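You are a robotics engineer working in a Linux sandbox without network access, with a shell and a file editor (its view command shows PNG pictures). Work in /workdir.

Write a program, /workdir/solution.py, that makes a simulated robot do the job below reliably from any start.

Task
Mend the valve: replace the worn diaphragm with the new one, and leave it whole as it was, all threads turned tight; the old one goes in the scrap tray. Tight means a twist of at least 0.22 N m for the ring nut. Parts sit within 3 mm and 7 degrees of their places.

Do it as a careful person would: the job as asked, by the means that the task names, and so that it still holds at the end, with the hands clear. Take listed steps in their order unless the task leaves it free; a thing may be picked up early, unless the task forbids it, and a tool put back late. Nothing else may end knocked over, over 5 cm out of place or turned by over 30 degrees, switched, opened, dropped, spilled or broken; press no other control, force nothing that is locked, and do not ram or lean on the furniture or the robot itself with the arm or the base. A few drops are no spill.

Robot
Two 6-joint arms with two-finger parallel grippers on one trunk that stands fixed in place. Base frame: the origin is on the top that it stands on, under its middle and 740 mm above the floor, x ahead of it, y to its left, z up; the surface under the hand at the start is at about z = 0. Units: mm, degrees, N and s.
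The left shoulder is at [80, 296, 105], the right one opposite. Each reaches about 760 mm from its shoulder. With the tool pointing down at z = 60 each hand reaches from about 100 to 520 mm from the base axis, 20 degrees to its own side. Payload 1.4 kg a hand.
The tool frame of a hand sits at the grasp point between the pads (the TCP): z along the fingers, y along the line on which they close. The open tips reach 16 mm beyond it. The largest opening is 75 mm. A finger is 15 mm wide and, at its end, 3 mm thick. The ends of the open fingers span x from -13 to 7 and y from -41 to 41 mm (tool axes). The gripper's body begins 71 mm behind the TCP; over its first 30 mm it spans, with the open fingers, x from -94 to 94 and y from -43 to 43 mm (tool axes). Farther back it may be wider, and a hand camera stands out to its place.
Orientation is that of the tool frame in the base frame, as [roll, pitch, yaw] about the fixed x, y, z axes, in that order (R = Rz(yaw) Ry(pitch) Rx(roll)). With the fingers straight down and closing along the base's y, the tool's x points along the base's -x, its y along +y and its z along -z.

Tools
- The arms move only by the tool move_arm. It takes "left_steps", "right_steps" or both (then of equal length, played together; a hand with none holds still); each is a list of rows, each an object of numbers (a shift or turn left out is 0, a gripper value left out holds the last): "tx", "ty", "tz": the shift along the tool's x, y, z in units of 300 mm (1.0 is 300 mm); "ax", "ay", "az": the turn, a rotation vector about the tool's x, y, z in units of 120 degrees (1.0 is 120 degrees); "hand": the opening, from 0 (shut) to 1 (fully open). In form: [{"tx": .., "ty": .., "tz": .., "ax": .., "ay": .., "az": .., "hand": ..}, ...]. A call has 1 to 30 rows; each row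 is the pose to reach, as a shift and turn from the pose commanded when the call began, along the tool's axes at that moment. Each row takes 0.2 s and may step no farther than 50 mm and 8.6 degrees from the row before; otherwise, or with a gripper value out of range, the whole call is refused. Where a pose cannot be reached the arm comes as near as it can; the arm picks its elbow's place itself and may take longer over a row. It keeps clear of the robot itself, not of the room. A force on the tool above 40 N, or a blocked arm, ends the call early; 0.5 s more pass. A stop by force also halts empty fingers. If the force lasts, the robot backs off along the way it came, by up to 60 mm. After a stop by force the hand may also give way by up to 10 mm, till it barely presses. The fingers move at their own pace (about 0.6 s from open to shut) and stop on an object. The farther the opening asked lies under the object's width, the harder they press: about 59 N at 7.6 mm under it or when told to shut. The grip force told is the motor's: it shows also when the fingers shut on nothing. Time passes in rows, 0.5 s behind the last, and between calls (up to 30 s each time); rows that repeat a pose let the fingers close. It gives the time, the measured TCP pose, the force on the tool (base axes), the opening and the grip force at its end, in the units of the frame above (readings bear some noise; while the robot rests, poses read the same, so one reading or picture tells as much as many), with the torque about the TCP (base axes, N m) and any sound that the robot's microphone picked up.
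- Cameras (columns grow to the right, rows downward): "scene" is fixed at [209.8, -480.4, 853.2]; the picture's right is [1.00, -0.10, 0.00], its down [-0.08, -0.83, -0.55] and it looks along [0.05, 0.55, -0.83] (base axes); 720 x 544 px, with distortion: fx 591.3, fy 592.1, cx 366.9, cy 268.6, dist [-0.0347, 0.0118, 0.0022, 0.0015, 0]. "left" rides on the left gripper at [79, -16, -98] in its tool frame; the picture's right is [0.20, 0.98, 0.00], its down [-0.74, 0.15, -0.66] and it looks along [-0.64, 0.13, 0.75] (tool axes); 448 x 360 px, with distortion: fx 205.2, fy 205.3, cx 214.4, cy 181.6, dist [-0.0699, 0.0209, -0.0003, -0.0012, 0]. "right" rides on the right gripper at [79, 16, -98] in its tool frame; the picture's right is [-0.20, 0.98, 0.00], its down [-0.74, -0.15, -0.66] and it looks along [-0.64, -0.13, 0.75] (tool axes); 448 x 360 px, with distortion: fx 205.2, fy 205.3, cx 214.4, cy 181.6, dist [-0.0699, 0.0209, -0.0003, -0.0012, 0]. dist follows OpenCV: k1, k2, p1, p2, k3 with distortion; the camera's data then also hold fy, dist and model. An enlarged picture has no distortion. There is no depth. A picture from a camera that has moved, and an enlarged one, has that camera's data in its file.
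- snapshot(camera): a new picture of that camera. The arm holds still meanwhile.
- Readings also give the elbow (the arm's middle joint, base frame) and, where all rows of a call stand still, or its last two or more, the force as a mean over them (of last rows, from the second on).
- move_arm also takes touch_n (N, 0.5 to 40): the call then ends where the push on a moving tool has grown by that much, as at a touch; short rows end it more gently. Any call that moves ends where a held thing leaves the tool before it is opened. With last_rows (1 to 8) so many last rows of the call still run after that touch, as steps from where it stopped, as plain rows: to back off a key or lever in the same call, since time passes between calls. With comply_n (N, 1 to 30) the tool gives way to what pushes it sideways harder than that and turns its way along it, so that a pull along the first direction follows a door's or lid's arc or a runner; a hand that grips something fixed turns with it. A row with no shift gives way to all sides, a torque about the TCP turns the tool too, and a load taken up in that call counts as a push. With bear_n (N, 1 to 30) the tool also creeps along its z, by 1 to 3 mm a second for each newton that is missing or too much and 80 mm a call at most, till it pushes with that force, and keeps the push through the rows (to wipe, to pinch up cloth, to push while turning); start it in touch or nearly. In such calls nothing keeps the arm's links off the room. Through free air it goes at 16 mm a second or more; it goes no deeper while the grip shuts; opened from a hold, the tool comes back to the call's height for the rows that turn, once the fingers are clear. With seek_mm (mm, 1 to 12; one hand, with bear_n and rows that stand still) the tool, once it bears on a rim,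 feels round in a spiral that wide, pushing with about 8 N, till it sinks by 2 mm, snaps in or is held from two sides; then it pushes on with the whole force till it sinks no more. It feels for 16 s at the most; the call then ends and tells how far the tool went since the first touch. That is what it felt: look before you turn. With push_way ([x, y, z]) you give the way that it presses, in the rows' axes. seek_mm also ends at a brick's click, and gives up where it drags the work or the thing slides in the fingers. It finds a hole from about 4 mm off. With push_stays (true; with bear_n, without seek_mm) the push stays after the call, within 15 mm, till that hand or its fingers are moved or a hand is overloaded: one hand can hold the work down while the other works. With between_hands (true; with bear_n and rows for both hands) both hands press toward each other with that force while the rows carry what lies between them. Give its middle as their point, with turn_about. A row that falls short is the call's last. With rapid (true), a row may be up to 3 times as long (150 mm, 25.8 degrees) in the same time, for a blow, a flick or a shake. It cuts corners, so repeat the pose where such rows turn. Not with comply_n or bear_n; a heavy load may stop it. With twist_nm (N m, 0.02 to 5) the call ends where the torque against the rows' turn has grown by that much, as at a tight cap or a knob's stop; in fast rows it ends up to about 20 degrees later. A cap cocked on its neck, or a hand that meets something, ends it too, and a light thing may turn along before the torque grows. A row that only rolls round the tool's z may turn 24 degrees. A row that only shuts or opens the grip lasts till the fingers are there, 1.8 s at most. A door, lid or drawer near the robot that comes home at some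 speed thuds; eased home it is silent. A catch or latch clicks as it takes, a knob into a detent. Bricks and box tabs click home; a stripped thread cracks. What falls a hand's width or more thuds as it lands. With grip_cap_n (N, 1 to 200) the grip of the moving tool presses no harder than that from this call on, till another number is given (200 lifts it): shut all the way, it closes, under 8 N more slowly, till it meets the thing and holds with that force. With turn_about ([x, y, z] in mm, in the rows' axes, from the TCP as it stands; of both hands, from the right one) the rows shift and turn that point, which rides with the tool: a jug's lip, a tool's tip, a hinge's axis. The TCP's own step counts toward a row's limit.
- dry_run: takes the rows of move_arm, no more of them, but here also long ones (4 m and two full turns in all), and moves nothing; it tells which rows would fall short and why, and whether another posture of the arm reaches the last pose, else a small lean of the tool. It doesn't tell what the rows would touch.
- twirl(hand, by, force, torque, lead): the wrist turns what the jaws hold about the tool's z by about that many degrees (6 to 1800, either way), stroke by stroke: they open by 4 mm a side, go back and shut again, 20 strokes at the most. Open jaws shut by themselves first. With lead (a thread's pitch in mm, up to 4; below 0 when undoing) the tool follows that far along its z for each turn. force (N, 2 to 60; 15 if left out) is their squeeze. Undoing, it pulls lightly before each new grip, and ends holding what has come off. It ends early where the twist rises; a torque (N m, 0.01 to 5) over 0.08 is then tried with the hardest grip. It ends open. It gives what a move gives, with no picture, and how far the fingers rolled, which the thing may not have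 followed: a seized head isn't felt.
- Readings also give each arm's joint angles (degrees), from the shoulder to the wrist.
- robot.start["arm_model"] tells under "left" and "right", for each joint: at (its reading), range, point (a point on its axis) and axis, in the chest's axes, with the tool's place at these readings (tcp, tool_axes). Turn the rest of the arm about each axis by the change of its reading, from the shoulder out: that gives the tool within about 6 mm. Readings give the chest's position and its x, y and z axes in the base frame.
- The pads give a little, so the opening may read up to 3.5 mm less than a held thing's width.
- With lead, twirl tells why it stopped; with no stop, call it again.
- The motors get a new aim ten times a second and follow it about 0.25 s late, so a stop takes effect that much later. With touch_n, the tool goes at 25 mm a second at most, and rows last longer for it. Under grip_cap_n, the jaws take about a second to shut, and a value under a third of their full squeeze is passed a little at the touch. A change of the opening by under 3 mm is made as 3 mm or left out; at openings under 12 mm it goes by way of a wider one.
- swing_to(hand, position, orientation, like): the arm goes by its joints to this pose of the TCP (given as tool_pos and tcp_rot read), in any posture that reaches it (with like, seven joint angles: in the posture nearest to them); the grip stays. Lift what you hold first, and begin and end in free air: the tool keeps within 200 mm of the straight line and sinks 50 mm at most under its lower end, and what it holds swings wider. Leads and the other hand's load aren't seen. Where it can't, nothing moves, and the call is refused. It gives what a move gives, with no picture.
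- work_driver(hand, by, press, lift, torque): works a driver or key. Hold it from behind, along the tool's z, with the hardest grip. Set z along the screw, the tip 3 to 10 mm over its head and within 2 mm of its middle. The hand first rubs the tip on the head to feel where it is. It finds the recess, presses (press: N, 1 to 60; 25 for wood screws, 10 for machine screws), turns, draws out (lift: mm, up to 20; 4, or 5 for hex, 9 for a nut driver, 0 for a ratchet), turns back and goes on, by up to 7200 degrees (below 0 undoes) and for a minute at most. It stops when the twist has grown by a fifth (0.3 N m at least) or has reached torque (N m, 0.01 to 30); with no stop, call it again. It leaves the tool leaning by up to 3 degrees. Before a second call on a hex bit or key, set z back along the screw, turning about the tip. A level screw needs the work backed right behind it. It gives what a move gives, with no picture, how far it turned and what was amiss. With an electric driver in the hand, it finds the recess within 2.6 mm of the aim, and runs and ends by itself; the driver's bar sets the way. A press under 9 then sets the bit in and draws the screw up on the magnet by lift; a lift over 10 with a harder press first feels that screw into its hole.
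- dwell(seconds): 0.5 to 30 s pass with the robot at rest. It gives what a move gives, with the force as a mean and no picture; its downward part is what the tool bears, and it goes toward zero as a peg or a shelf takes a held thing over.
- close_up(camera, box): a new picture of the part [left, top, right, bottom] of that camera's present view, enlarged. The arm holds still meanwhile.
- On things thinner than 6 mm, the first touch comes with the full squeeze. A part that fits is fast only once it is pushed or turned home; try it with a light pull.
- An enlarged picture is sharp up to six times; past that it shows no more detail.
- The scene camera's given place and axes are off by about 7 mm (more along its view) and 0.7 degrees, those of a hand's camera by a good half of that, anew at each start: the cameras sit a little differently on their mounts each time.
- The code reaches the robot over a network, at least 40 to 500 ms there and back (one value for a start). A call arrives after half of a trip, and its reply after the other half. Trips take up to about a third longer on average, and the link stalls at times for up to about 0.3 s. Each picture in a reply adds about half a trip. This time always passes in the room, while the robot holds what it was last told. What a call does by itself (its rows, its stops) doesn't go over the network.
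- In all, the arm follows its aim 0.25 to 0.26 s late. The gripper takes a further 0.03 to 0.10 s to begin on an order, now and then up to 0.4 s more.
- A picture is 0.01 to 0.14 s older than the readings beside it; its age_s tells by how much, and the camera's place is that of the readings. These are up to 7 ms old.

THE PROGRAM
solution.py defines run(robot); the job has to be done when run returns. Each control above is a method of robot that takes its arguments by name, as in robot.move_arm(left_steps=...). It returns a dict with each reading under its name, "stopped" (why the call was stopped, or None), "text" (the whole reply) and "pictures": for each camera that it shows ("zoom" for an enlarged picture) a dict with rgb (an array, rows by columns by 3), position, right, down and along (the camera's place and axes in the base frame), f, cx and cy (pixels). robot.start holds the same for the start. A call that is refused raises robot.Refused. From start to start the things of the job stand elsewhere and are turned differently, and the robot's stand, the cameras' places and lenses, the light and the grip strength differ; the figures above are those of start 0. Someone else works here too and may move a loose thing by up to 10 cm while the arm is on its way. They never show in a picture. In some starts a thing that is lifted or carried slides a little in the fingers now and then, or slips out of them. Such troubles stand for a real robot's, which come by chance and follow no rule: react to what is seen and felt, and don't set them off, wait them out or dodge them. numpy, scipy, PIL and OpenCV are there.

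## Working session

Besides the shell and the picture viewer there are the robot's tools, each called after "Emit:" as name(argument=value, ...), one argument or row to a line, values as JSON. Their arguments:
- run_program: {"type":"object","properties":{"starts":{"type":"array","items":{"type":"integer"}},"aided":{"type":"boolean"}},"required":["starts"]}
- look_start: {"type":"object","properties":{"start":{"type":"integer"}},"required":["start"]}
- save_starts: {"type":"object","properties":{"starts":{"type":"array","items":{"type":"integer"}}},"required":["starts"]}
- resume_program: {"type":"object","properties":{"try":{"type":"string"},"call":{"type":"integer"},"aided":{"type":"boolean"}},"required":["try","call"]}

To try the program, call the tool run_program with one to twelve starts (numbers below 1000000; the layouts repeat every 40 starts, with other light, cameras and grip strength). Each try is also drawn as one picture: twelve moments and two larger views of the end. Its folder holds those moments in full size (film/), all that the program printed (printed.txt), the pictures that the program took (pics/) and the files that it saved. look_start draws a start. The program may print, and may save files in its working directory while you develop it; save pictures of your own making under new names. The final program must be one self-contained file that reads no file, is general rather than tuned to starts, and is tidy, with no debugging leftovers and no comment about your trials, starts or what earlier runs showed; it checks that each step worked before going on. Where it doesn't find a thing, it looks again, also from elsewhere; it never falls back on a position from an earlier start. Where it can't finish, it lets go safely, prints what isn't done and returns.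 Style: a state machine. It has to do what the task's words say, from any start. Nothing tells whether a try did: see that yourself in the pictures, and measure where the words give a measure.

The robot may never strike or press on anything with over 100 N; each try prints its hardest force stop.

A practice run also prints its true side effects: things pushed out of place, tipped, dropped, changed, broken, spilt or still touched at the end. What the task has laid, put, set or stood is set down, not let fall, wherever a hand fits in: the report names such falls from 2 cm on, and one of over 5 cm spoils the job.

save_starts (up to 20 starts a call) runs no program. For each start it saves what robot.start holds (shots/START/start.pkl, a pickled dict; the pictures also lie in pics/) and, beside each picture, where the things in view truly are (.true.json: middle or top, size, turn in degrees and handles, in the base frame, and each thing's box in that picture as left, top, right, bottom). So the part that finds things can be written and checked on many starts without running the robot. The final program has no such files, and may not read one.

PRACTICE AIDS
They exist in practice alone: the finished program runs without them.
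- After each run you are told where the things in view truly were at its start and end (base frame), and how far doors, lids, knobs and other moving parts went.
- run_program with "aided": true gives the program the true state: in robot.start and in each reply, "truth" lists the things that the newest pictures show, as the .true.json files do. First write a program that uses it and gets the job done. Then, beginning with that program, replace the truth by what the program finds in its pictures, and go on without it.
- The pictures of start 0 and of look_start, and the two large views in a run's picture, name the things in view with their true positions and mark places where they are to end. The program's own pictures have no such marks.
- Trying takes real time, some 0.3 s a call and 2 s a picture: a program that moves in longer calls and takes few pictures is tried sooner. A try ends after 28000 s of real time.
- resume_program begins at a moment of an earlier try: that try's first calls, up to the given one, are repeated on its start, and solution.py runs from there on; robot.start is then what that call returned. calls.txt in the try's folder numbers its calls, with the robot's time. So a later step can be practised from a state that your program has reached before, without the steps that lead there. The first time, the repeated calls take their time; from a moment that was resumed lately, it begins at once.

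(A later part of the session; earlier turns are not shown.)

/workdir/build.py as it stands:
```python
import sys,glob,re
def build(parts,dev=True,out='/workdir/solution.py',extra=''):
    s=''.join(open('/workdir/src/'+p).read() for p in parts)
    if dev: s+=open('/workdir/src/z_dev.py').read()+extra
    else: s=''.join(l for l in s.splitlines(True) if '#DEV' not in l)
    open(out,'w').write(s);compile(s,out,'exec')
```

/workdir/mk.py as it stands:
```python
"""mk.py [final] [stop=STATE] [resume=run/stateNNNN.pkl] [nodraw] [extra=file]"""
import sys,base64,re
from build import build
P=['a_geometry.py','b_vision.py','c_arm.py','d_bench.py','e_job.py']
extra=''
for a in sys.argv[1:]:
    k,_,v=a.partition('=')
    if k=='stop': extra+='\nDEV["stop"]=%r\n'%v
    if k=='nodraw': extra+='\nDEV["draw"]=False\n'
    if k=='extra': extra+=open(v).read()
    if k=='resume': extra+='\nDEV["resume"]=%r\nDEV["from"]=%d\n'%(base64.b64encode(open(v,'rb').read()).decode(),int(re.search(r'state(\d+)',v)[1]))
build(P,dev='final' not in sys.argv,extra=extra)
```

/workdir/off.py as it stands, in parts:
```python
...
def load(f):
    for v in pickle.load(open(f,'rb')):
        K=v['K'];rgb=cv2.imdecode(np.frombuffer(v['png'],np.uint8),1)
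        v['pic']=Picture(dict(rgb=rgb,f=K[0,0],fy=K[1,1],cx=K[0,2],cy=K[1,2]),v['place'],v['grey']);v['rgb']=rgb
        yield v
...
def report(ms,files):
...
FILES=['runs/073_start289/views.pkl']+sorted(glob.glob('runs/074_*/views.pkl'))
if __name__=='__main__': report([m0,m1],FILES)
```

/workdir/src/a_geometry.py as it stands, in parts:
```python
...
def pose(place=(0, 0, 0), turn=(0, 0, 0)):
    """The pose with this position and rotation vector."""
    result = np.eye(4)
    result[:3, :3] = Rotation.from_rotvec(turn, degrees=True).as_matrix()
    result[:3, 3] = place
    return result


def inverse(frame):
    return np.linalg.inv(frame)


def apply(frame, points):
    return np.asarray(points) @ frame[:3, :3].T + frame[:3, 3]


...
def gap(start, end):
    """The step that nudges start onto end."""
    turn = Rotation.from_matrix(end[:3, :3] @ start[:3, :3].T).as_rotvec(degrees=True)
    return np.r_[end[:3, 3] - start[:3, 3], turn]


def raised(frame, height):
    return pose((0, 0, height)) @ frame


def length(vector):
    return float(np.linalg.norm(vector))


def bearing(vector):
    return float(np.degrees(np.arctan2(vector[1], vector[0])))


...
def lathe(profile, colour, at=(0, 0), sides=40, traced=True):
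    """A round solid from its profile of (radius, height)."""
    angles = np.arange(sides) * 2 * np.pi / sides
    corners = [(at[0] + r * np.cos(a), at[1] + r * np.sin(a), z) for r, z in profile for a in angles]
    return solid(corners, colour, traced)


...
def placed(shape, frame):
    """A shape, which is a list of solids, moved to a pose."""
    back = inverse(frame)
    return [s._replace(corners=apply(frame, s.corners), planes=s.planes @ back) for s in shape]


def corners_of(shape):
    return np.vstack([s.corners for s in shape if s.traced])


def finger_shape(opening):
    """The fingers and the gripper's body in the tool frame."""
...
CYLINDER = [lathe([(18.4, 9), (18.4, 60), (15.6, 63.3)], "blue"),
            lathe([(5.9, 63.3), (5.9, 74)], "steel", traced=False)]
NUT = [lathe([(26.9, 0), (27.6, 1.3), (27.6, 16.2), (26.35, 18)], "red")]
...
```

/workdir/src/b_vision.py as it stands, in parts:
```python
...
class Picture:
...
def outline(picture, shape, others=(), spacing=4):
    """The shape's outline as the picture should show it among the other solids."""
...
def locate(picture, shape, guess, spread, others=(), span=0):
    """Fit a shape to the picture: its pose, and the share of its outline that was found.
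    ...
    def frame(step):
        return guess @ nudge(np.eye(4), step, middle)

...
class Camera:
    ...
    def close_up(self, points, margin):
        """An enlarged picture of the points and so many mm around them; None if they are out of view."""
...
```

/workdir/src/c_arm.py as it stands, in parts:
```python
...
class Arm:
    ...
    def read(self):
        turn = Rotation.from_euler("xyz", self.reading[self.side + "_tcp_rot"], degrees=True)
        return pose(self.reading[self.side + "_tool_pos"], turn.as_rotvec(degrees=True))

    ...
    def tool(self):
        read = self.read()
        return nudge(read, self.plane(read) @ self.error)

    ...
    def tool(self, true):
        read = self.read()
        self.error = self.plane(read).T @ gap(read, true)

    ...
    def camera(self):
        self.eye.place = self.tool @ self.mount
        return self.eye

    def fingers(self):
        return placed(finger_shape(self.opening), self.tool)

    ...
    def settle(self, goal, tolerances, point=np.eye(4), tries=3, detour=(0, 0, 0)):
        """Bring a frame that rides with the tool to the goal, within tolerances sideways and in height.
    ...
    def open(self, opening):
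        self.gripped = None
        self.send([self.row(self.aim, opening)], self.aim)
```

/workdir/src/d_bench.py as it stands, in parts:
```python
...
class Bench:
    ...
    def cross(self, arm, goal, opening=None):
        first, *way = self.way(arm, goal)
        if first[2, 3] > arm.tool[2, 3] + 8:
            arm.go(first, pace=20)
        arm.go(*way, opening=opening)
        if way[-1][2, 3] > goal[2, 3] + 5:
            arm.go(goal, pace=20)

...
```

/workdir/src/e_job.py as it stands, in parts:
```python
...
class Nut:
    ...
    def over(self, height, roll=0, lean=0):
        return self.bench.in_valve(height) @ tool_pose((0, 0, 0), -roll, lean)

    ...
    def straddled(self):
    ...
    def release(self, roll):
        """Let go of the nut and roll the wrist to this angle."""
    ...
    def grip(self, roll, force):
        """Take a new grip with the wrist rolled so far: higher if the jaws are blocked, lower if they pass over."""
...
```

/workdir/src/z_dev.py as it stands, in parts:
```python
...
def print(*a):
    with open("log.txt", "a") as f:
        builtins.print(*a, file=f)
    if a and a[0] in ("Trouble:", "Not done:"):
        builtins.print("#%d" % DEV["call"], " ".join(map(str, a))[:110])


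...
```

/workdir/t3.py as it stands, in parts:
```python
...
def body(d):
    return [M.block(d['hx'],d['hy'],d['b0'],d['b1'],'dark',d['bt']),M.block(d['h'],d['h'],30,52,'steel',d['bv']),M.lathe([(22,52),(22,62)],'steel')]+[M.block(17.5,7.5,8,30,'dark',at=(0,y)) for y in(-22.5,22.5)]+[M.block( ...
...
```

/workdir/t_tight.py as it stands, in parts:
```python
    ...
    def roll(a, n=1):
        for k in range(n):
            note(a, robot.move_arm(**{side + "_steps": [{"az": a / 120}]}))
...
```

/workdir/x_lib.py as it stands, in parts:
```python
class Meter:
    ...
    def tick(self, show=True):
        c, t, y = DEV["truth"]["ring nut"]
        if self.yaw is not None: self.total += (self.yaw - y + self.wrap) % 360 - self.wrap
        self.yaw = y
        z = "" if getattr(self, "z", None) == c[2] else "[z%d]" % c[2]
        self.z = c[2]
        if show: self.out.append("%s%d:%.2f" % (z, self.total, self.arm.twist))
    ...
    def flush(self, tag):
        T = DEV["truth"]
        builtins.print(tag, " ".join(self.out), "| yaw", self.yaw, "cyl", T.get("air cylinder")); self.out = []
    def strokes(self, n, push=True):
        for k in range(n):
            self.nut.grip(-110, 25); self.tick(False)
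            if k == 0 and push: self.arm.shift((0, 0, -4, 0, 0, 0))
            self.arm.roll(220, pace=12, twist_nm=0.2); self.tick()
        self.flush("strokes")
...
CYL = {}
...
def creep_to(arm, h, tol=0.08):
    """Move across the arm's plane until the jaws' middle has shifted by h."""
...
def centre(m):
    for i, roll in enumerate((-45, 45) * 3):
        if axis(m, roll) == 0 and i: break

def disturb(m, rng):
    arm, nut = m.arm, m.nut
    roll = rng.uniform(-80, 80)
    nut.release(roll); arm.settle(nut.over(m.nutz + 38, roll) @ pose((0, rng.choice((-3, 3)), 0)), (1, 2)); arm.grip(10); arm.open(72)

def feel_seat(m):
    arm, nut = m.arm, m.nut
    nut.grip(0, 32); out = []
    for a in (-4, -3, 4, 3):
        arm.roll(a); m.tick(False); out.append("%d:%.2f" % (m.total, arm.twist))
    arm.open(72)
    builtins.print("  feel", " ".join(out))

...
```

```bash
cd /workdir && cat > off3.py <<'EOF'
from off import *
ims=[]
for f,k in ((FILES[5],0),(FILES[2],0),(FILES[8],4)):
    v=list(load(f))[k]
    pic,gn=v['pic'],v['gn'];fing=placed(finger_shape(v['opening']),v['tool'])
    fn,sn=locate(pic,NUT,gn,(2,2,1,.01,.01,.01),fing+placed(CYLINDER,raised(gn,6.7)),4)
    gc=raised(fn,6.7)
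    fc,sc=locate(pic,CYLINDER,gc,(1,1,.01,2,2,.01),fing+placed(NUT,fn),2)
    print(gap(gn,fn),sn,gap(gc,fc),sc)
    im=cv2.resize(v['rgb'][:,:,::-1],None,fx=1.5,fy=1.5)
    for sh,fr,ot,c in ((NUT,fn,placed(CYLINDER,fc),(0,255,0)),(CYLINDER,fc,placed(NUT,fn),(0,255,255))):
        for u in outline(pic,placed(sh,fr),fing+ot).pixels: cv2.circle(im,tuple(np.round(u*1.5+.25).astype(int)),1,c,-1)
    ims.append(im)
cv2.imwrite('/tmp/v.png',np.hstack(ims))
EOF
python3 off3.py
```

```text
[ 2.79  1.53  0.71 -0.    0.   -0.  ] 0.47953216374269003 [-0.79 -0.03  0.   -0.01 -0.03 -0.  ] 0.40625
[ 0.84 -0.01 -0.29 -0.    0.    0.  ] 0.5058479532163742 [ 0.64  0.12  0.   -0.2   0.6   0.  ] 0.9146341463414633
[ 2.16 -2.33  0.36  0.    0.   -0.  ] 0.41420118343195267 [ 0.79  2.46  0.01  1.02 -0.35  0.  ] 0.7941176470588236
```

View /tmp/v.png

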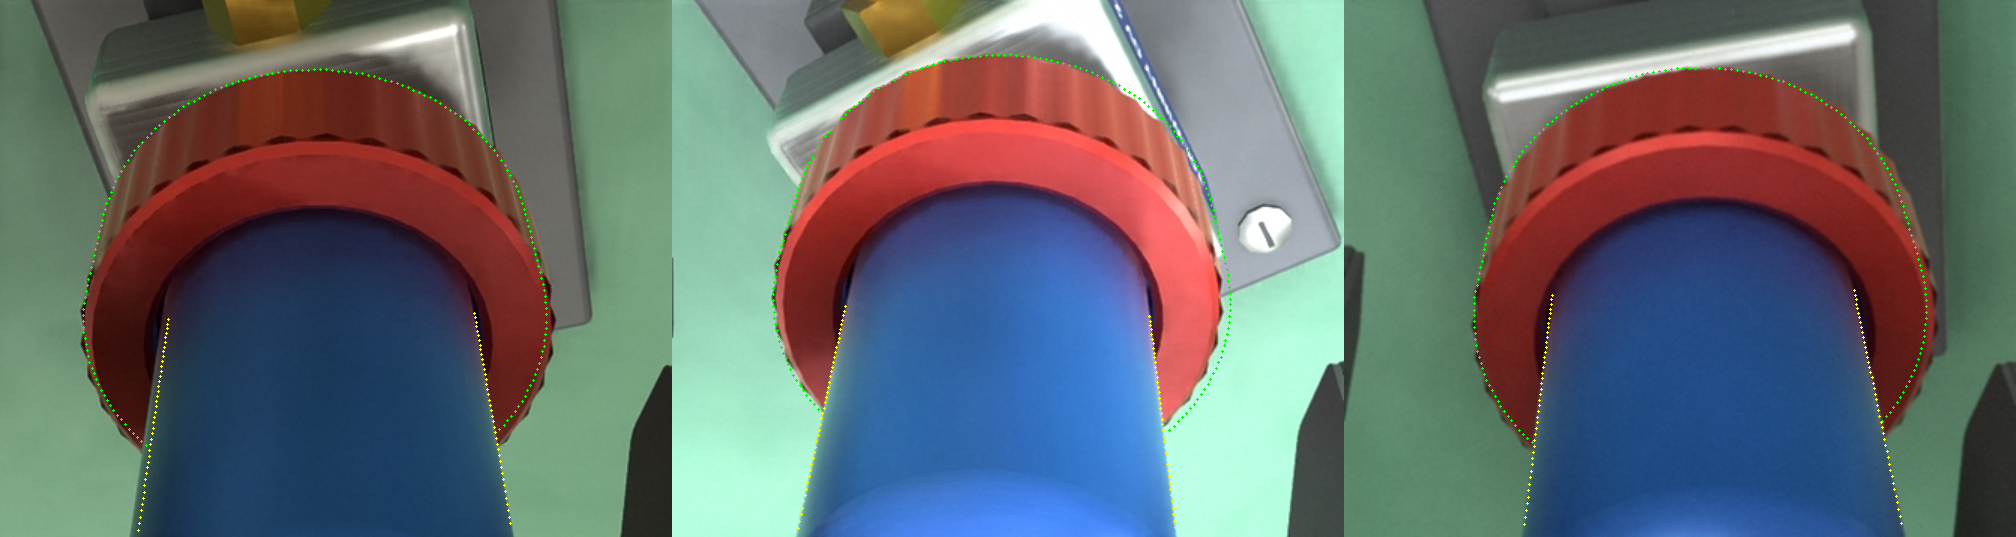

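```bash
cd /workdir && cat > off2.py <<'EOF'
from off import *
def mk(r,col='blue',span=0):
    BORE=[lathe([(r,18),(r,18.05)],col,sides=60)]
    BARREL=placed(CYLINDER,pose((0,0,6.7)))
    def m(v):
        pic,gn=v['pic'],v['gn'];fing=placed(finger_shape(v['opening']),v['tool'])
        fn,sn=locate(pic,NUT+BARREL,gn,(3,3,3,1.5,1.5,.01),fing,4)
        fc,sc=locate(pic,BARREL,fn,(2,1,.01,2,2,.01),fing+placed(NUT,fn),2)
        fb,sb=locate(pic,BORE,fn,(1,1,1,.01,.01,.01),fing+placed(BARREL,fc)+placed(NUT,raised(fn,-.01)),span)
        v['s']=(sn,sc,sb,*gap(fn,fb)[:3])
        # the angle between the two middles, as the camera sees them
        pb,pc=apply(fb,(0,0,18)),apply(fc,(0,0,18))
        c=pic.place[:3,3]
        n=np.cross(fc[:3,2],c-pc);n/=length(n)
        return (pc-pb)@n
    return m
if __name__=='__main__':
    V=list(load(FILES[1]))+list(load(FILES[3]))
    for r in (19.8,20,20.2,20.4,20.6):
        m=mk(r);o=[]
        for v in V: m(v);o.append(v['s'])
        print(r,np.mean(o,axis=0),np.min(o,axis=0)[:3])
    report([mk(20.2),mk(20.2,span=1.5)],FILES)
EOF
python3 off2.py
```

```text
19.8 [ 0.83  0.87  0.08 -0.02  0.   -0.01] [0.78 0.86 0.  ]
20 [ 0.83  0.87  0.46 -0.07  0.02 -0.01] [0.78 0.86 0.  ]
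20.2 [ 0.83  0.87  0.2   0.02 -0.    0.  ] [0.78 0.86 0.  ]
20.4 [ 0.83  0.87  0.16  0.09 -0.06  0.01] [0.78 0.86 0.  ]
20.6 [ 0.83  0.87  0.3   0.16 -0.11  0.1 ] [0.78 0.86 0.  ]
start289 [ 0.4   0.43  0.14 -0.09 -0.44] -> [0.43 0.12] r0.04 | [ 0.4   0.43  0.14 -0.09 -0.44] -> [0.43 0.12] r0.04
start289 [ 0.15 -0.23 -0.62 -0.73 -0.29] -> [-0.24  0.67] r0.06 | [ 0.15 -0.13 -0.62 -0.73 -0.29] -> [-0.2   0.66] r0.08
start289 [-0.46 -0.68 -0.63 -0.08  0.52] -> [-0.74  0.13] r0.04 | [-0.46 -0.56 -0.64 -0.07  0.36] -> [-0.65  0.15] r0.07
start289 [-0.68 -0.56 -0.01  0.57  0.77] -> [-0.56 -0.5 ] r0.04 | [-0.69 -0.56 -0.01  0.57  0.45] -> [-0.48 -0.43] r0.11
start289 [ 0.14  0.6   0.61  0.38 -0.11] -> [ 0.53 -0.39] r0.03 | [ 0.14  0.6   0.61  0.38 -0.11] -> [ 0.53 -0.39] r0.03
start400 [ 0.03 -0.02  0.04  0.04  0.01] -> [-0.02 -0.02] r0.02 | [ 0.03 -0.02  0.04  0.04  0.01] -> [-0.02 -0.02] r0.02
start401 [ 0.04 -0.01  0.02  0.07  0.01] -> [-0.02 -0.02] r0.03 | [ 0.04 -0.01  0.02  0.06  0.01] -> [-0.02 -0.02] r0.03
start402 [-0.02 -0.01 -0.02 -0.02  0.01] -> [-0.01  0.02] r0.01 | [-0.02 -0.01 -0.02 -0.02  0.01] -> [-0.01  0.02] r0.01
start403 [-0.02 -0.02 -0.1  -0.03  0.01] -> [-0.02  0.06] r0.02 | [-0.02 -0.02 -0.03 -0.05  0.01] -> [-0.01  0.04] r0.01
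start404 [-0.04 -0.08 -0.13 -0.02 -0.01] -> [-0.   0.1] r0.03 | [-0.04 -0.08 -0.13 -0.02 -0.01] -> [-0.   0.1] r0.03
start405 [-0.04 -0.02 -0.04  0.07  0.09] -> [-0.06 -0.02] r0.03 | [-0.04 -0.02 -0.04  0.07  0.09] -> [-0.06 -0.02] r0.03
start406 [ 0.05  0.27  0.01 -0.01 -0.02] -> [ 0.13 -0.02] r0.08 | [ 0.03  0.02  0.01 -0.   -0.02] -> [0.02 0.  ] r0.00
start407 [ 0.03  0.01 -0.01  0.03  0.04] -> [-0.01 -0.01] r0.02 | [ 0.03  0.01 -0.01  0.03  0.04] -> [-0.01 -0.01] r0.02
```

```bash
cd /workdir && cat > off4.py <<'EOF'
from off import *
import off2
BARREL=placed(CYLINDER,pose((0,0,6.7)))
def m3(v):
    pic,gn=v['pic'],v['gn'];fing=placed(finger_shape(v['opening']),v['tool'])
    both,s=locate(pic,NUT+BARREL,gn,(3,3,3,1.5,1.5,.01),fing,4)
    fc,sc=locate(pic,BARREL,both,(2,1,.01,2,2,.01),fing+placed(NUT,both),2)
    fb,sb=locate(pic,NUT,both,(1,1,1,.01,.01,.01),fing+placed(BARREL,both),0)
    v['s']=(s,sc,sb)
    pb,pc=apply(fb,(0,0,17)),apply(fc,(0,0,17))
    n=np.cross(fc[:3,2],pic.place[:3,3]-pc);n/=length(n)
    return (pc-pb)@n
def m4(v):
    pic,gn=v['pic'],v['gn'];fing=placed(finger_shape(v['opening']),v['tool'])
    both,s=locate(pic,NUT+BARREL,gn,(3,3,3,1.5,1.5,.01),fing,4)
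    fc,sc=locate(pic,BARREL,both,(2,1,.01,2,2,.01),fing+placed(NUT,both),0)
    fb,sb=locate(pic,NUT,both,(1,1,1,2,2,.01),fing+placed(BARREL,both),0)
    pb,pc=apply(fb,(0,0,17)),apply(fc,(0,0,17))
    n=np.cross(fc[:3,2],pic.place[:3,3]-pc);n/=length(n)
    return (pc-pb)@n
if __name__=='__main__':
    report([m3,m4],FILES)
    V=list(load(FILES[1]))+list(load(FILES[3]))
    for col in ('black','dark'):
      for r in (19.8,20,20.2,20.4):
        m=off2.mk(r,col);o=[]
        for v in V: m(v);o.append(v['s'])
        print(col,r,np.mean(o,axis=0),np.min(o,axis=0)[:3])
EOF
python3 off4.py
```

```text
start289 [ 0.37  0.42  0.16 -0.08 -0.43] -> [0.42 0.1 ] r0.03 | [ 0.39  0.45  0.21 -0.09 -0.43] -> [0.45 0.09] r0.02
start289 [ 0.2  -0.22 -0.65 -0.6  -0.27] -> [-0.22  0.63] r0.03 | [ 0.19 -0.26 -0.68 -0.64 -0.32] -> [-0.24  0.67] r0.03
start289 [-0.45 -0.65 -0.59 -0.08  0.4 ] -> [-0.68  0.14] r0.03 | [-0.49 -0.71 -0.62 -0.09  0.4 ] -> [-0.72  0.15] r0.02
start289 [-0.65 -0.46 -0.03  0.47  0.52] -> [-0.46 -0.39] r0.04 | [-0.7  -0.47 -0.03  0.42  0.54] -> [-0.49 -0.39] r0.04
start289 [ 0.11  0.5   0.5   0.33 -0.13] -> [ 0.45 -0.32] r0.03 | [ 0.1   0.56  0.55  0.33 -0.15] -> [ 0.5  -0.35] r0.03
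start400 [ 0.03 -0.01  0.06  0.05  0.01] -> [-0.03 -0.03] r0.02 | [0.04 0.01 0.02 0.02 0.03] -> [-0.01 -0.02] r0.02
start401 [ 0.03 -0.03  0.01  0.03  0.04] -> [-0.02  0.01] r0.02 | [ 0.04 -0.03  0.06  0.01  0.05] -> [-0.02 -0.01] r0.03
start402 [-0.    0.   -0.03  0.01  0.04] -> [-0.02  0.01] r0.02 | [-0.02  0.02 -0.03 -0.02 -0.05] -> [0.02 0.02] r0.02
start403 [-0.04  0.02 -0.05 -0.03 -0.  ] -> [-0.01  0.03] r0.02 | [-0.03  0.03 -0.03  0.   -0.04] -> [0.01 0.01] r0.03
start404 [-0.01 -0.06 -0.1  -0.03  0.01] -> [0.   0.08] r0.01 | [-0.01 -0.06 -0.1  -0.07  0.01] -> [0.02 0.09] r0.01
start405 [-0.03 -0.02 -0.03  0.09  0.12] -> [-0.07 -0.03] r0.03 | [-0.04 -0.05 -0.06  0.14  0.14] -> [-0.1  -0.03] r0.04
start406 [ 0.04  0.02  0.02  0.01 -0.02] -> [0.03 0.  ] r0.01 | [ 0.04  0.02  0.04 -0.01 -0.02] -> [ 0.04 -0.  ] r0.01
start407 [-0.   -0.   -0.04 -0.01  0.03] -> [-0.    0.03] r0.01 | [-0.01 -0.01 -0.06 -0.04  0.02] -> [0.   0.05] r0.02
black 19.8 [ 0.83  0.87  0.12 -0.03 -0.02  0.02] [0.78 0.86 0.  ]
black 20 [ 0.83  0.87  0.41 -0.   -0.01  0.02] [0.78 0.86 0.29]
black 20.2 [ 0.83  0.87  0.37 -0.01  0.   -0.01] [0.78 0.86 0.  ]
black 20.4 [ 0.83  0.87  0.14 -0.03  0.05 -0.02] [0.78 0.86 0.  ]
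dark 19.8 [0.83 0.87 0.05 0.   0.   0.  ] [0.78 0.86 0.  ]
dark 20 [0.83 0.87 0.44 0.   0.   0.  ] [0.78 0.86 0.4 ]
dark 20.2 [ 0.83  0.87  0.45 -0.    0.   -0.  ] [0.78 0.86 0.41]
dark 20.4 [ 0.83  0.87  0.24 -0.02  0.01 -0.01] [0.78 0.86 0.09]
```

```bash
cd /workdir && cat >> x_lib.py <<'EOF'

BARREL = placed(CYLINDER, pose((0, 0, 6.7)))
def aside(m):
    b, arm = m.bench, m.arm
    fing = arm.fingers()
    gn = pose((*b.body.frame[:2, 3], 63.3), (0, 0, bearing(arm.tool[:3, 1]) - 90))
    pic = arm.camera.close_up(np.vstack([apply(gn, corners_of(NUT)), apply(gn, [(0, 0, 40)])]), 6)
    both, s = locate(pic, NUT + BARREL, gn, (3, 3, 3, 1.5, 1.5, .01), fing, 4)
    fc, sc = locate(pic, BARREL, both, (1, 1, 1, 2, 2, .01), fing + placed(NUT, both))
    fb, sb = locate(pic, NUT, both, (1, 1, 1, 2, 2, .01), fing + placed(BARREL, both))
    pb, pc = apply(fb, (0, 0, 17)), apply(fc, (0, 0, 17))
    n = np.cross(fc[:3, 2], pic.place[:3, 3] - pc); n /= length(n); n *= np.sign(n @ arm.tool[:3, 1])
    return (pc - pb) @ n, None, apply(inverse(arm.tool), pb)[1], sb, sc

def axis(m, roll, n=5, tol=0.13, force=6, opening=56):
    b, arm, nut = m.bench, m.arm, m.nut
    nut.release(roll)
    arm.settle(nut.over(m.nutz + 38, roll), (1.5, 2))
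    out = ["  roll %d" % roll]
    for k in range(n + 1):
        e, _, h, _, _ = aside(m)
        out.append("e %.2f h %.2f" % (e, h))
        if abs(e) < tol or k == n: break
        c, left = creep_to(arm, -e if k else h)
        p = arm.read()[:3, 3]
        arm.grip(force); w = arm.opening; arm.open(opening)
        out.append("[%d dy %.1f]" % (c, (arm.read()[:3, 3] - p) @ arm.tool[:3, 1]))
    builtins.print(" ".join(out))
    return k
EOF
cat > x_b.py <<'EOF'

def experiment(job):
    m = Meter(job); arm = m.arm; nut = m.nut; b = m.bench
    rng = np.random.default_rng(1)
    with nut.straddled():
        m.strokes(6); m.nutz = 63.3
        nut.grip(-110, 32); arm.roll(1438 - m.total, pace=12); m.tick(); m.flush("down")
        for trial in range(4):
            centre(m)
            feel_seat(m)
            disturb(m, rng)
EOF
sed -i 's/for a in (-4, -3, 4, 3):/for a in (-4, -2, 5, 3):/' x_lib.py
cat x_lib.py x_b.py > /tmp/x.py; python3 mk.py nodraw resume=runs/033_start289/state0250.pkl extra=/tmp/x.py
```

```text
(no output)
```

Emit:
resume_program(
  try="033_start289",
  call=250,
  aided=true,
)

```text
start 289: the program ran to its end; ended at 919 s after 418 calls; force stops 0; side effects: none; picture: runs/075_start289/film.png
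truly, at the start (base frame, mm): new diaphragm middle [285.0, -277.0, 13.0], turned 99.0 degrees; air cylinder middle [210.0, -100.0, 107.0], turned -90.0 degrees; ring nut middle [210.0, -100.0, 72.0], turned -90.0 degrees; scrap tray top [270.0, -430.0, 4.0], turned -90.0 degrees; scrap tray middle [270.0, -430.0, 16.0], turned -90.0 degrees; leaflet middle [509.0, -42.0, 133.0], turned -72.0 degrees
truly, at the end (base frame, mm): air cylinder middle [211.0, -100.0, 107.0], turned -93.0 degrees; ring nut middle [210.0, -100.0, 72.0], turned 3.0 degrees; worn diaphragm middle [272.0, -432.0, 17.0], turned -175.0 degrees; scrap tray top [270.0, -430.0, 4.0], turned -90.0 degrees; leaflet middle [509.0, -42.0, 133.0], turned -72.0 degrees; scrap tray middle [270.0, -430.0, 16.0], turned -90.0 degrees
strokes [z77]218:0.10 [z76]436:0.08 654:0.09 [z75]873:0.08 [z74]1091:0.13 [z73]1307:0.12 | yaw 133.0 cyl ([210.0, -100.0, 107.0], 0, 0)
down [z72]1437:0.13 | yaw 3.0 cyl ([210.0, -100.0, 107.0], 0, 0)
  roll -45 e -0.46 h 2.34 [4 dy 0.5] e 0.75 h -0.65 [3 dy 0.7] e 0.76 h -0.93 [5 dy 0.2] e 0.81 h -0.57 [6 dy -0.0] e 0.27 h -0.03 [4 dy -0.1] e 0.15 h 0.13
  roll 45 e -0.00 h 1.97
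  feel 1436:-0.41 1433:-0.32 1433:0.31 1436:0.26
  roll -45 e 0.55 h -1.92 [14 dy -0.4] e -0.26 h 0.62 [4 dy 0.3] e -0.09 h 0.40
  roll 45 e 0.52 h 0.59 [6 dy 0.3] e 0.02 h 0.16
  roll -45 e -0.29 h -1.27 [4 dy -0.6] e -0.60 h 0.52 [8 dy -0.1] e -0.20 h 0.41 [4 dy -0.2] e -0.22 h 0.43 [6 dy -0.1] e -0.25 h 0.45 [1 dy 0.1] e -0.25 h 0.42
  roll 45 e -0.08 h 1.42
  feel 1433:-0.14 1431:-0.14 1433:0.07 1436:0.12
  roll -45 e 0.56 h 0.46 [3 dy 0.1] e -0.26 h 0.45 [7 dy -0.2] e -0.06 h 0.21
  roll 45 e -0.20 h -0.63 [6 dy 0.2] e 0.07 h -0.02
  roll -45 e -0.04 h 2.36
  feel 1435:-0.35 1435:-0.39 1435:0.26 1437:0.29
  roll -45 e 0.06 h 0.70
  roll 45 e -0.63 h -0.41 [11 dy -0.2] e -0.65 h 0.66 [4 dy 0.0] e -0.64 h 0.62 [8 dy 0.1] e 0.17 h -0.18 [6 dy 0.1] e 0.18 h -0.20 [4 dy 0.3] e 0.19 h -0.21
  roll -45 e 0.44 h -0.16 [6 dy -0.4] e 0.18 h -0.00 [15 dy -0.1] e -0.29 h 0.48 [1 dy 0.0] e -0.31 h 0.49 [3 dy 0.0] e -0.20 h 0.37 [1 dy 0.1] e -0.07 h 0.25
  roll 45 e 0.24 h -0.66 [6 dy -0.2] e 0.62 h -0.51 [7 dy -0.1] e -0.07 h 0.21
  roll -45 e -0.15 h 1.56 [10 dy -0.5] e -0.05 h 0.15
  roll 45 e -0.12 h 0.45
  feel 1435:-0.11 1432:-0.09 1435:0.09 1437:0.12
```

```bash
cd /workdir && cat >> x_lib.py <<'EOF'

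def side_vec(m):
    c = (m.arm.camera.place[:2, 3] - m.bench.body.frame[:2, 3]); c /= length(c)
    n = np.array([-c[1], c[0]]); return n * np.sign(n @ m.arm.tool[:2, 1])

def both_ways(m):
    rows, vals = [], []
    for roll in (-45, 45):
        m.nut.release(roll); vals.append(aside(m)[0]); rows.append(side_vec(m))
    return np.linalg.solve(rows, vals)

def seat_on(m):
    arm, nut = m.arm, m.nut
    nut.grip(45, 32); out = []
    for a in (-4, -3, 5, 1438):
        arm.roll(a if a < 1000 else max(1, a - m.total + 1)); m.tick(False); out.append(arm.twist)
    arm.open(72)
    return "%.2f" % ((out[2] + out[3] - out[0] - out[1]) / 4), m.total
EOF
cat > x_b.py <<'EOF'

def experiment(job):
    m = Meter(job); arm = m.arm; nut = m.nut; b = m.bench
    rng = np.random.default_rng(1)
    real = builtins.print
    with nut.straddled():
        m.strokes(6); m.nutz = 63.3
        nut.grip(-110, 32); arm.roll(1438 - m.total, pace=12); m.tick(); m.flush("down")
        for trial in range(16):
            builtins.print = lambda *a: None
            for roll in (45, -45): axis(m, roll, 4, tol=0.22)
            builtins.print = real
            E = both_ways(m)
            s = seat_on(m)
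            real(E, "%.2f" % length(E), s, both_ways(m) if trial % 4 == 0 else "")
            roll = rng.choice((-45, 45)); nut.release(roll); arm.settle(nut.over(m.nutz + 38, roll), (1.5, 2))
            creep_to(arm, aside(m)[2] + rng.uniform(-0.3, 0.3)); arm.grip(6); arm.open(72)
EOF
cat x_lib.py x_b.py > /tmp/x.py; python3 mk.py nodraw resume=runs/033_start289/state0250.pkl extra=/tmp/x.py
```

```text
(no output)
```

Emit:
resume_program(
  try="033_start289",
  call=250,
  aided=true,
)

```text
start 289: the program crashed; ended at 478 s after 44 calls; force stops 0; side effects: none; picture: runs/076_start289/film.png
truly, at the start (base frame, mm): new diaphragm middle [285.0, -277.0, 13.0], turned 99.0 degrees; air cylinder middle [210.0, -100.0, 107.0], turned -90.0 degrees; ring nut middle [210.0, -100.0, 72.0], turned -90.0 degrees; scrap tray top [270.0, -430.0, 4.0], turned -90.0 degrees; scrap tray middle [270.0, -430.0, 16.0], turned -90.0 degrees; leaflet middle [509.0, -42.0, 133.0], turned -72.0 degrees
truly, at the end (base frame, mm): air cylinder middle [210.0, -100.0, 107.0], turned -91.0 degrees; ring nut middle [210.0, -100.0, 72.0], turned 2.0 degrees; worn diaphragm middle [272.0, -432.0, 17.0], turned -175.0 degrees; scrap tray top [270.0, -430.0, 4.0], turned -90.0 degrees; leaflet middle [509.0, -42.0, 133.0], turned -72.0 degrees; scrap tray middle [270.0, -430.0, 16.0], turned -90.0 degrees
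in experiment
    for roll in (45, -45): axis(m, roll, 4, tol=0.22)
  File "solution.py", line 1944, in axis
    nut.release(roll)
  File "solution.py", line 1320, in release
    arm.open(self.OPENING)
  File "solution.py", line 695, in open
    self.send([self.row(self.aim, opening)], self.aim)
  File "solution.py", line 613, in send
    dev_move(self, rows, options, lag)  #DEV
  File "solution.py", line 1565, in dev_move
    print("#%d [%.0f] %s %s n%d %s: at %s lag %s F %s M %s w %s g %s" % (DEV["call"], r["time"], h[0], "<".join(names), len(rows), options or "", arm.tool[:3, 3].round(1), lag.round(1), r[h + "_ft_force"], r[h + "_torque"], r[h + "_gripper_width"], r[h + "_finger_force"]), ("STOP " + r["stopped"]) if r["stopped"] else "", extra or "")
  File "solution.py", line 1530, in print
    builtins.print(*a, file=f)
TypeError: experiment.<locals>.<lambda>() got an unexpected keyword argument 'file'

During handling of the above exception, another exception occurred:

Traceback (most recent call last):
  File "solution.py", line 1679, in run
    experiment(dev_resume(robot))
  File "solution.py", line 1980, in experiment
    with nut.straddled():
  File "solution.py", line 1312, in straddled
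    arm.go(self.over(115, arm.wrist), pace=8)
  File "solution.py", line 638, in go
    self.check(self.steer([self.as_read(frame) for frame in frames], **options))
  File "solution.py", line 631, in steer
    stopped = self.send([self.row(aim, opening) for aim in part], part[-1], **options)
  File "solution.py", line 613, in send
    dev_move(self, rows, options, lag)  #DEV
  File "solution.py", line 1565, in dev_move
    print("#%d [%.0f] %s %s n%d %s: at %s lag %s F %s M %s w %s g %s" % (DEV["call"], r["time"], h[0], "<".join(names), len(rows), options or "", arm.tool[:3, 3].round(1), lag.round(1), r[h + "_ft_force"], r[h + "_torque"], r[h + "_gripper_width"], r[h + "_finger_force"]), ("STOP " + r["stopped"]) if r["stopped"] else "", extra or "")
  File "solution.py", line 1530, in print
    builtins.print(*a, file=f)
TypeError: experiment.<locals>.<lambda>() got an unexpected keyword argument 'file'
```

```bash
cd /workdir && sed -i 's/builtins.print = lambda \*a: None/builtins.print = lambda *a, **k: real(*a, **k) if k else None/' x_b.py && cat x_lib.py x_b.py > /tmp/x.py; python3 mk.py nodraw resume=runs/033_start289/state0250.pkl extra=/tmp/x.py
```

```text
(no output)
```

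Emit:
resume_program(
  try="033_start289",
  call=250,
  aided=true,
)

```text
start 289: the program ran to its end; ended at 1512 s after 958 calls; force stops 0; side effects: none; picture: runs/077_start289/film.png
truly, at the start (base frame, mm): new diaphragm middle [285.0, -277.0, 13.0], turned 99.0 degrees; air cylinder middle [210.0, -100.0, 107.0], turned -90.0 degrees; ring nut middle [210.0, -100.0, 72.0], turned -90.0 degrees; scrap tray top [270.0, -430.0, 4.0], turned -90.0 degrees; scrap tray middle [270.0, -430.0, 16.0], turned -90.0 degrees; leaflet middle [509.0, -42.0, 133.0], turned -72.0 degrees
truly, at the end (base frame, mm): air cylinder middle [210.0, -100.0, 107.0], turned -94.0 degrees; ring nut middle [210.0, -100.0, 72.0], turned 2.0 degrees; worn diaphragm middle [272.0, -432.0, 17.0], turned -175.0 degrees; scrap tray top [270.0, -430.0, 4.0], turned -90.0 degrees; leaflet middle [509.0, -42.0, 133.0], turned -72.0 degrees; scrap tray middle [270.0, -430.0, 16.0], turned -90.0 degrees
strokes [z77]219:0.14 [z76]437:0.13 654:0.11 [z75]873:0.12 [z74]1091:0.09 [z73]1307:0.10 | yaw 133.0 cyl ([210.0, -100.0, 107.0], 0, 0)
down [z72]1437:0.09 | yaw 3.0 cyl ([210.0, -100.0, 107.0], 0, 0)
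[-0.14  0.  ] 0.14 ('0.34', 1438.0) [-0.17 -0.01]
[0.08 0.04] 0.09 ('0.35', 1438.0) 
[ 0.05 -0.17] 0.18 ('0.30', 1438.0) 
[-0.14 -0.11] 0.18 ('0.35', 1438.0) 
[-0.17  0.12] 0.20 ('0.35', 1438.0) [-0.15  0.08]
[0.27 0.09] 0.28 ('0.34', 1438.0) 
[0.16 0.18] 0.24 ('0.31', 1438.0) 
[-0.13  0.15] 0.20 ('0.36', 1438.0) 
[0.12 0.16] 0.20 ('0.32', 1438.0) [0.11 0.16]
[0.1  0.24] 0.26 ('0.34', 1438.0) 
[0.19 0.13] 0.24 ('0.30', 1438.0) 
[-0.13  0.02] 0.14 ('0.32', 1438.0) 
[ 0.36 -0.08] 0.37 ('0.26', 1439.0) [ 0.37 -0.11]
[0.1  0.12] 0.16 ('0.29', 1438.0) 
[0.27 0.1 ] 0.29 ('0.28', 1438.0) 
[0.01 0.02] 0.02 ('0.30', 1438.0)
```

```bash
cd /workdir && cat > x_b.py <<'EOF'

def experiment(job):
    m = Meter(job); arm = m.arm; nut = m.nut; b = m.bench
    rng = np.random.default_rng(2)
    real = builtins.print
    with nut.straddled():
        m.strokes(6); m.nutz = 63.3
        nut.grip(-110, 32); arm.roll(1438 - m.total, pace=12); m.tick(); m.flush("down")
        for trial in range(12):
            disturb(m, rng)
            first = seat_on(m)
            builtins.print = lambda *a, **k: real(*a, **k) if k else None
            for roll in (45, -45): axis(m, roll, 4, tol=0.33)
            builtins.print = real
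            E = both_ways(m)
            s = seat_on(m)
            real(first, "->", E, "%.2f" % length(E), s, both_ways(m) if float(s[0]) < 0.2 else "")
EOF
cat x_lib.py x_b.py > /tmp/x.py; python3 mk.py nodraw resume=runs/033_start289/state0250.pkl extra=/tmp/x.py
```

```text
(no output)
```

Emit:
resume_program(
  try="033_start289",
  call=250,
  aided=true,
)

```text
start 289: the program ran to its end; ended at 1232 s after 681 calls; force stops 0; side effects: none; picture: runs/078_start289/film.png
truly, at the start (base frame, mm): new diaphragm middle [285.0, -277.0, 13.0], turned 99.0 degrees; air cylinder middle [210.0, -100.0, 107.0], turned -90.0 degrees; ring nut middle [210.0, -100.0, 72.0], turned -90.0 degrees; scrap tray top [270.0, -430.0, 4.0], turned -90.0 degrees; scrap tray middle [270.0, -430.0, 16.0], turned -90.0 degrees; leaflet middle [509.0, -42.0, 133.0], turned -72.0 degrees
truly, at the end (base frame, mm): air cylinder middle [210.0, -100.0, 107.0], turned -94.0 degrees; ring nut middle [210.0, -100.0, 72.0], turned 2.0 degrees; worn diaphragm middle [272.0, -432.0, 17.0], turned -175.0 degrees; scrap tray top [270.0, -430.0, 4.0], turned -90.0 degrees; leaflet middle [509.0, -42.0, 133.0], turned -72.0 degrees; scrap tray middle [270.0, -430.0, 16.0], turned -90.0 degrees
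strokes [z77]218:0.08 [z76]435:0.09 652:0.14 [z75]871:0.11 [z74]1089:0.10 [z73]1306:0.10 | yaw 134.0 cyl ([210.0, -100.0, 107.0], 0, 0)
down [z72]1436:0.07 | yaw 4.0 cyl ([210.0, -100.0, 107.0], 0, 0)
('0.14', 1438.0) -> [ 0.05 -0.1 ] 0.11 ('0.30', 1438.0) 
('0.37', 1438.0) -> [-0.12  0.03] 0.12 ('0.28', 1438.0) 
('0.29', 1438.0) -> [0.28 0.25] 0.37 ('0.32', 1438.0) 
('0.34', 1438.0) -> [-0.05  0.01] 0.05 ('0.30', 1438.0) 
('0.32', 1438.0) -> [-0.25 -0.1 ] 0.27 ('0.32', 1438.0) 
('0.33', 1438.0) -> [-0.28 -0.15] 0.32 ('0.33', 1438.0) 
('0.30', 1438.0) -> [ 0.04 -0.24] 0.25 ('0.31', 1438.0) 
('0.30', 1438.0) -> [ 0.15 -0.06] 0.17 ('0.32', 1438.0) 
('0.31', 1438.0) -> [0.25 0.4 ] 0.47 ('0.35', 1438.0) 
('0.31', 1438.0) -> [-0.27  0.18] 0.33 ('0.27', 1438.0) 
('0.34', 1438.0) -> [-0.16 -0.13] 0.21 ('0.28', 1438.0) 
('0.34', 1438.0) -> [ 0.05 -0.09] 0.10 ('0.33', 1438.0)
```

```bash
cd /workdir && cat >> x_lib.py <<'EOF'

def seat_at(m, roll, total):
    arm, nut = m.arm, m.nut
    nut.grip(roll, 32); out = []; z = arm.tool[2, 3]
    for a in (-4, -3, 5, 1438):
        arm.roll(a if a < 1000 else max(1, total - m.total + 1)); m.tick(False); out.append(arm.twist)
    arm.open(72)
    return "%d@%d z%.0f:%.2f" % (roll, m.total, z, (out[2] + out[3] - out[0] - out[1]) / 4)
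EOF
cat > x_b.py <<'EOF'

def experiment(job):
    m = Meter(job); arm = m.arm; nut = m.nut; b = m.bench
    rng = np.random.default_rng(3)
    real = builtins.print
    with nut.straddled():
        m.strokes(6); m.nutz = 63.3
        nut.grip(-110, 32); arm.roll(1434 - m.total, pace=12); m.tick(); m.flush("down")
        for trial in range(12):
            E = both_ways(m)
            real(E, "%.2f" % length(E), seat_at(m, 45, 1433), seat_at(m, 0, 1433), both_ways(m), CYL["air cylinder"]["yaw"])
            if trial % 3 == 1:
                builtins.print = lambda *a, **k: real(*a, **k) if k else None
                for roll in (45, -45): axis(m, roll, 4, tol=0.25)
                builtins.print = real
            else:
                disturb(m, rng)
EOF
cat x_lib.py x_b.py > /tmp/x.py; python3 mk.py nodraw resume=runs/033_start289/state0250.pkl extra=/tmp/x.py
```

```text
(no output)
```

Emit:
resume_program(
  try="033_start289",
  call=250,
  aided=true,
)

```text
start 289: the program ran to its end; ended at 986 s after 478 calls; force stops 0; side effects: none; picture: runs/079_start289/film.png
truly, at the start (base frame, mm): new diaphragm middle [285.0, -277.0, 13.0], turned 99.0 degrees; air cylinder middle [210.0, -100.0, 107.0], turned -90.0 degrees; ring nut middle [210.0, -100.0, 72.0], turned -90.0 degrees; scrap tray top [270.0, -430.0, 4.0], turned -90.0 degrees; scrap tray middle [270.0, -430.0, 16.0], turned -90.0 degrees; leaflet middle [509.0, -42.0, 133.0], turned -72.0 degrees
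truly, at the end (base frame, mm): air cylinder middle [211.0, -100.0, 107.0], turned -91.0 degrees; ring nut middle [210.0, -100.0, 72.0], turned 8.0 degrees; worn diaphragm middle [272.0, -432.0, 17.0], turned -175.0 degrees; scrap tray top [270.0, -430.0, 4.0], turned -90.0 degrees; leaflet middle [509.0, -42.0, 133.0], turned -72.0 degrees; scrap tray middle [270.0, -430.0, 16.0], turned -90.0 degrees
strokes [z77]219:0.12 [z76]437:0.11 654:0.12 [z75]873:0.11 [z74]1091:0.06 [z73]1307:0.12 | yaw 133.0 cyl ([210.0, -100.0, 107.0], 0, 0)
down [z72]1433:0.06 | yaw 7.0 cyl ([210.0, -100.0, 107.0], 0, 0)
[0.45 0.04] 0.45 45@1434 z87:0.12 0@1433 z87:0.12 [0.41 0.1 ] -91.0
[0.79 0.01] 0.79 45@1433 z88:0.10 0@1433 z87:0.12 [ 0.68 -0.02] -90.0
[ 0.18 -0.22] 0.29 45@1434 z87:0.12 0@1433 z87:0.11 [ 0.17 -0.18] -91.0
[ 0.25 -0.53] 0.59 45@1434 z88:0.11 0@1433 z87:0.11 [ 0.21 -0.47] -91.0
[ 0.26 -0.55] 0.61 45@1434 z87:0.12 0@1434 z87:0.07 [ 0.35 -0.53] -91.0
[0.19 0.04] 0.20 45@1432 z88:0.32 0@1432 z87:0.27 [0.16 0.08] -91.0
[ 0.59 -0.21] 0.62 45@1434 z87:0.12 0@1434 z88:0.10 [ 0.61 -0.15] -91.0
[ 0.5  -0.23] 0.55 45@1434 z88:0.09 0@1434 z88:0.10 [ 0.54 -0.22] -91.0
[-0.08 -0.33] 0.34 45@1434 z88:0.12 0@1433 z87:0.12 [-0.13 -0.32] -91.0
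[ 0.04 -0.62] 0.62 45@1434 z89:0.11 0@1434 z88:0.12 [ 0.04 -0.58] -91.0
[ 0.62 -0.02] 0.62 45@1434 z87:0.11 0@1434 z87:0.11 [0.58 0.04] -91.0
[0.18 0.06] 0.19 45@1434 z88:0.27 0@1432 z88:0.35 [0.14 0.02] -91.0
```

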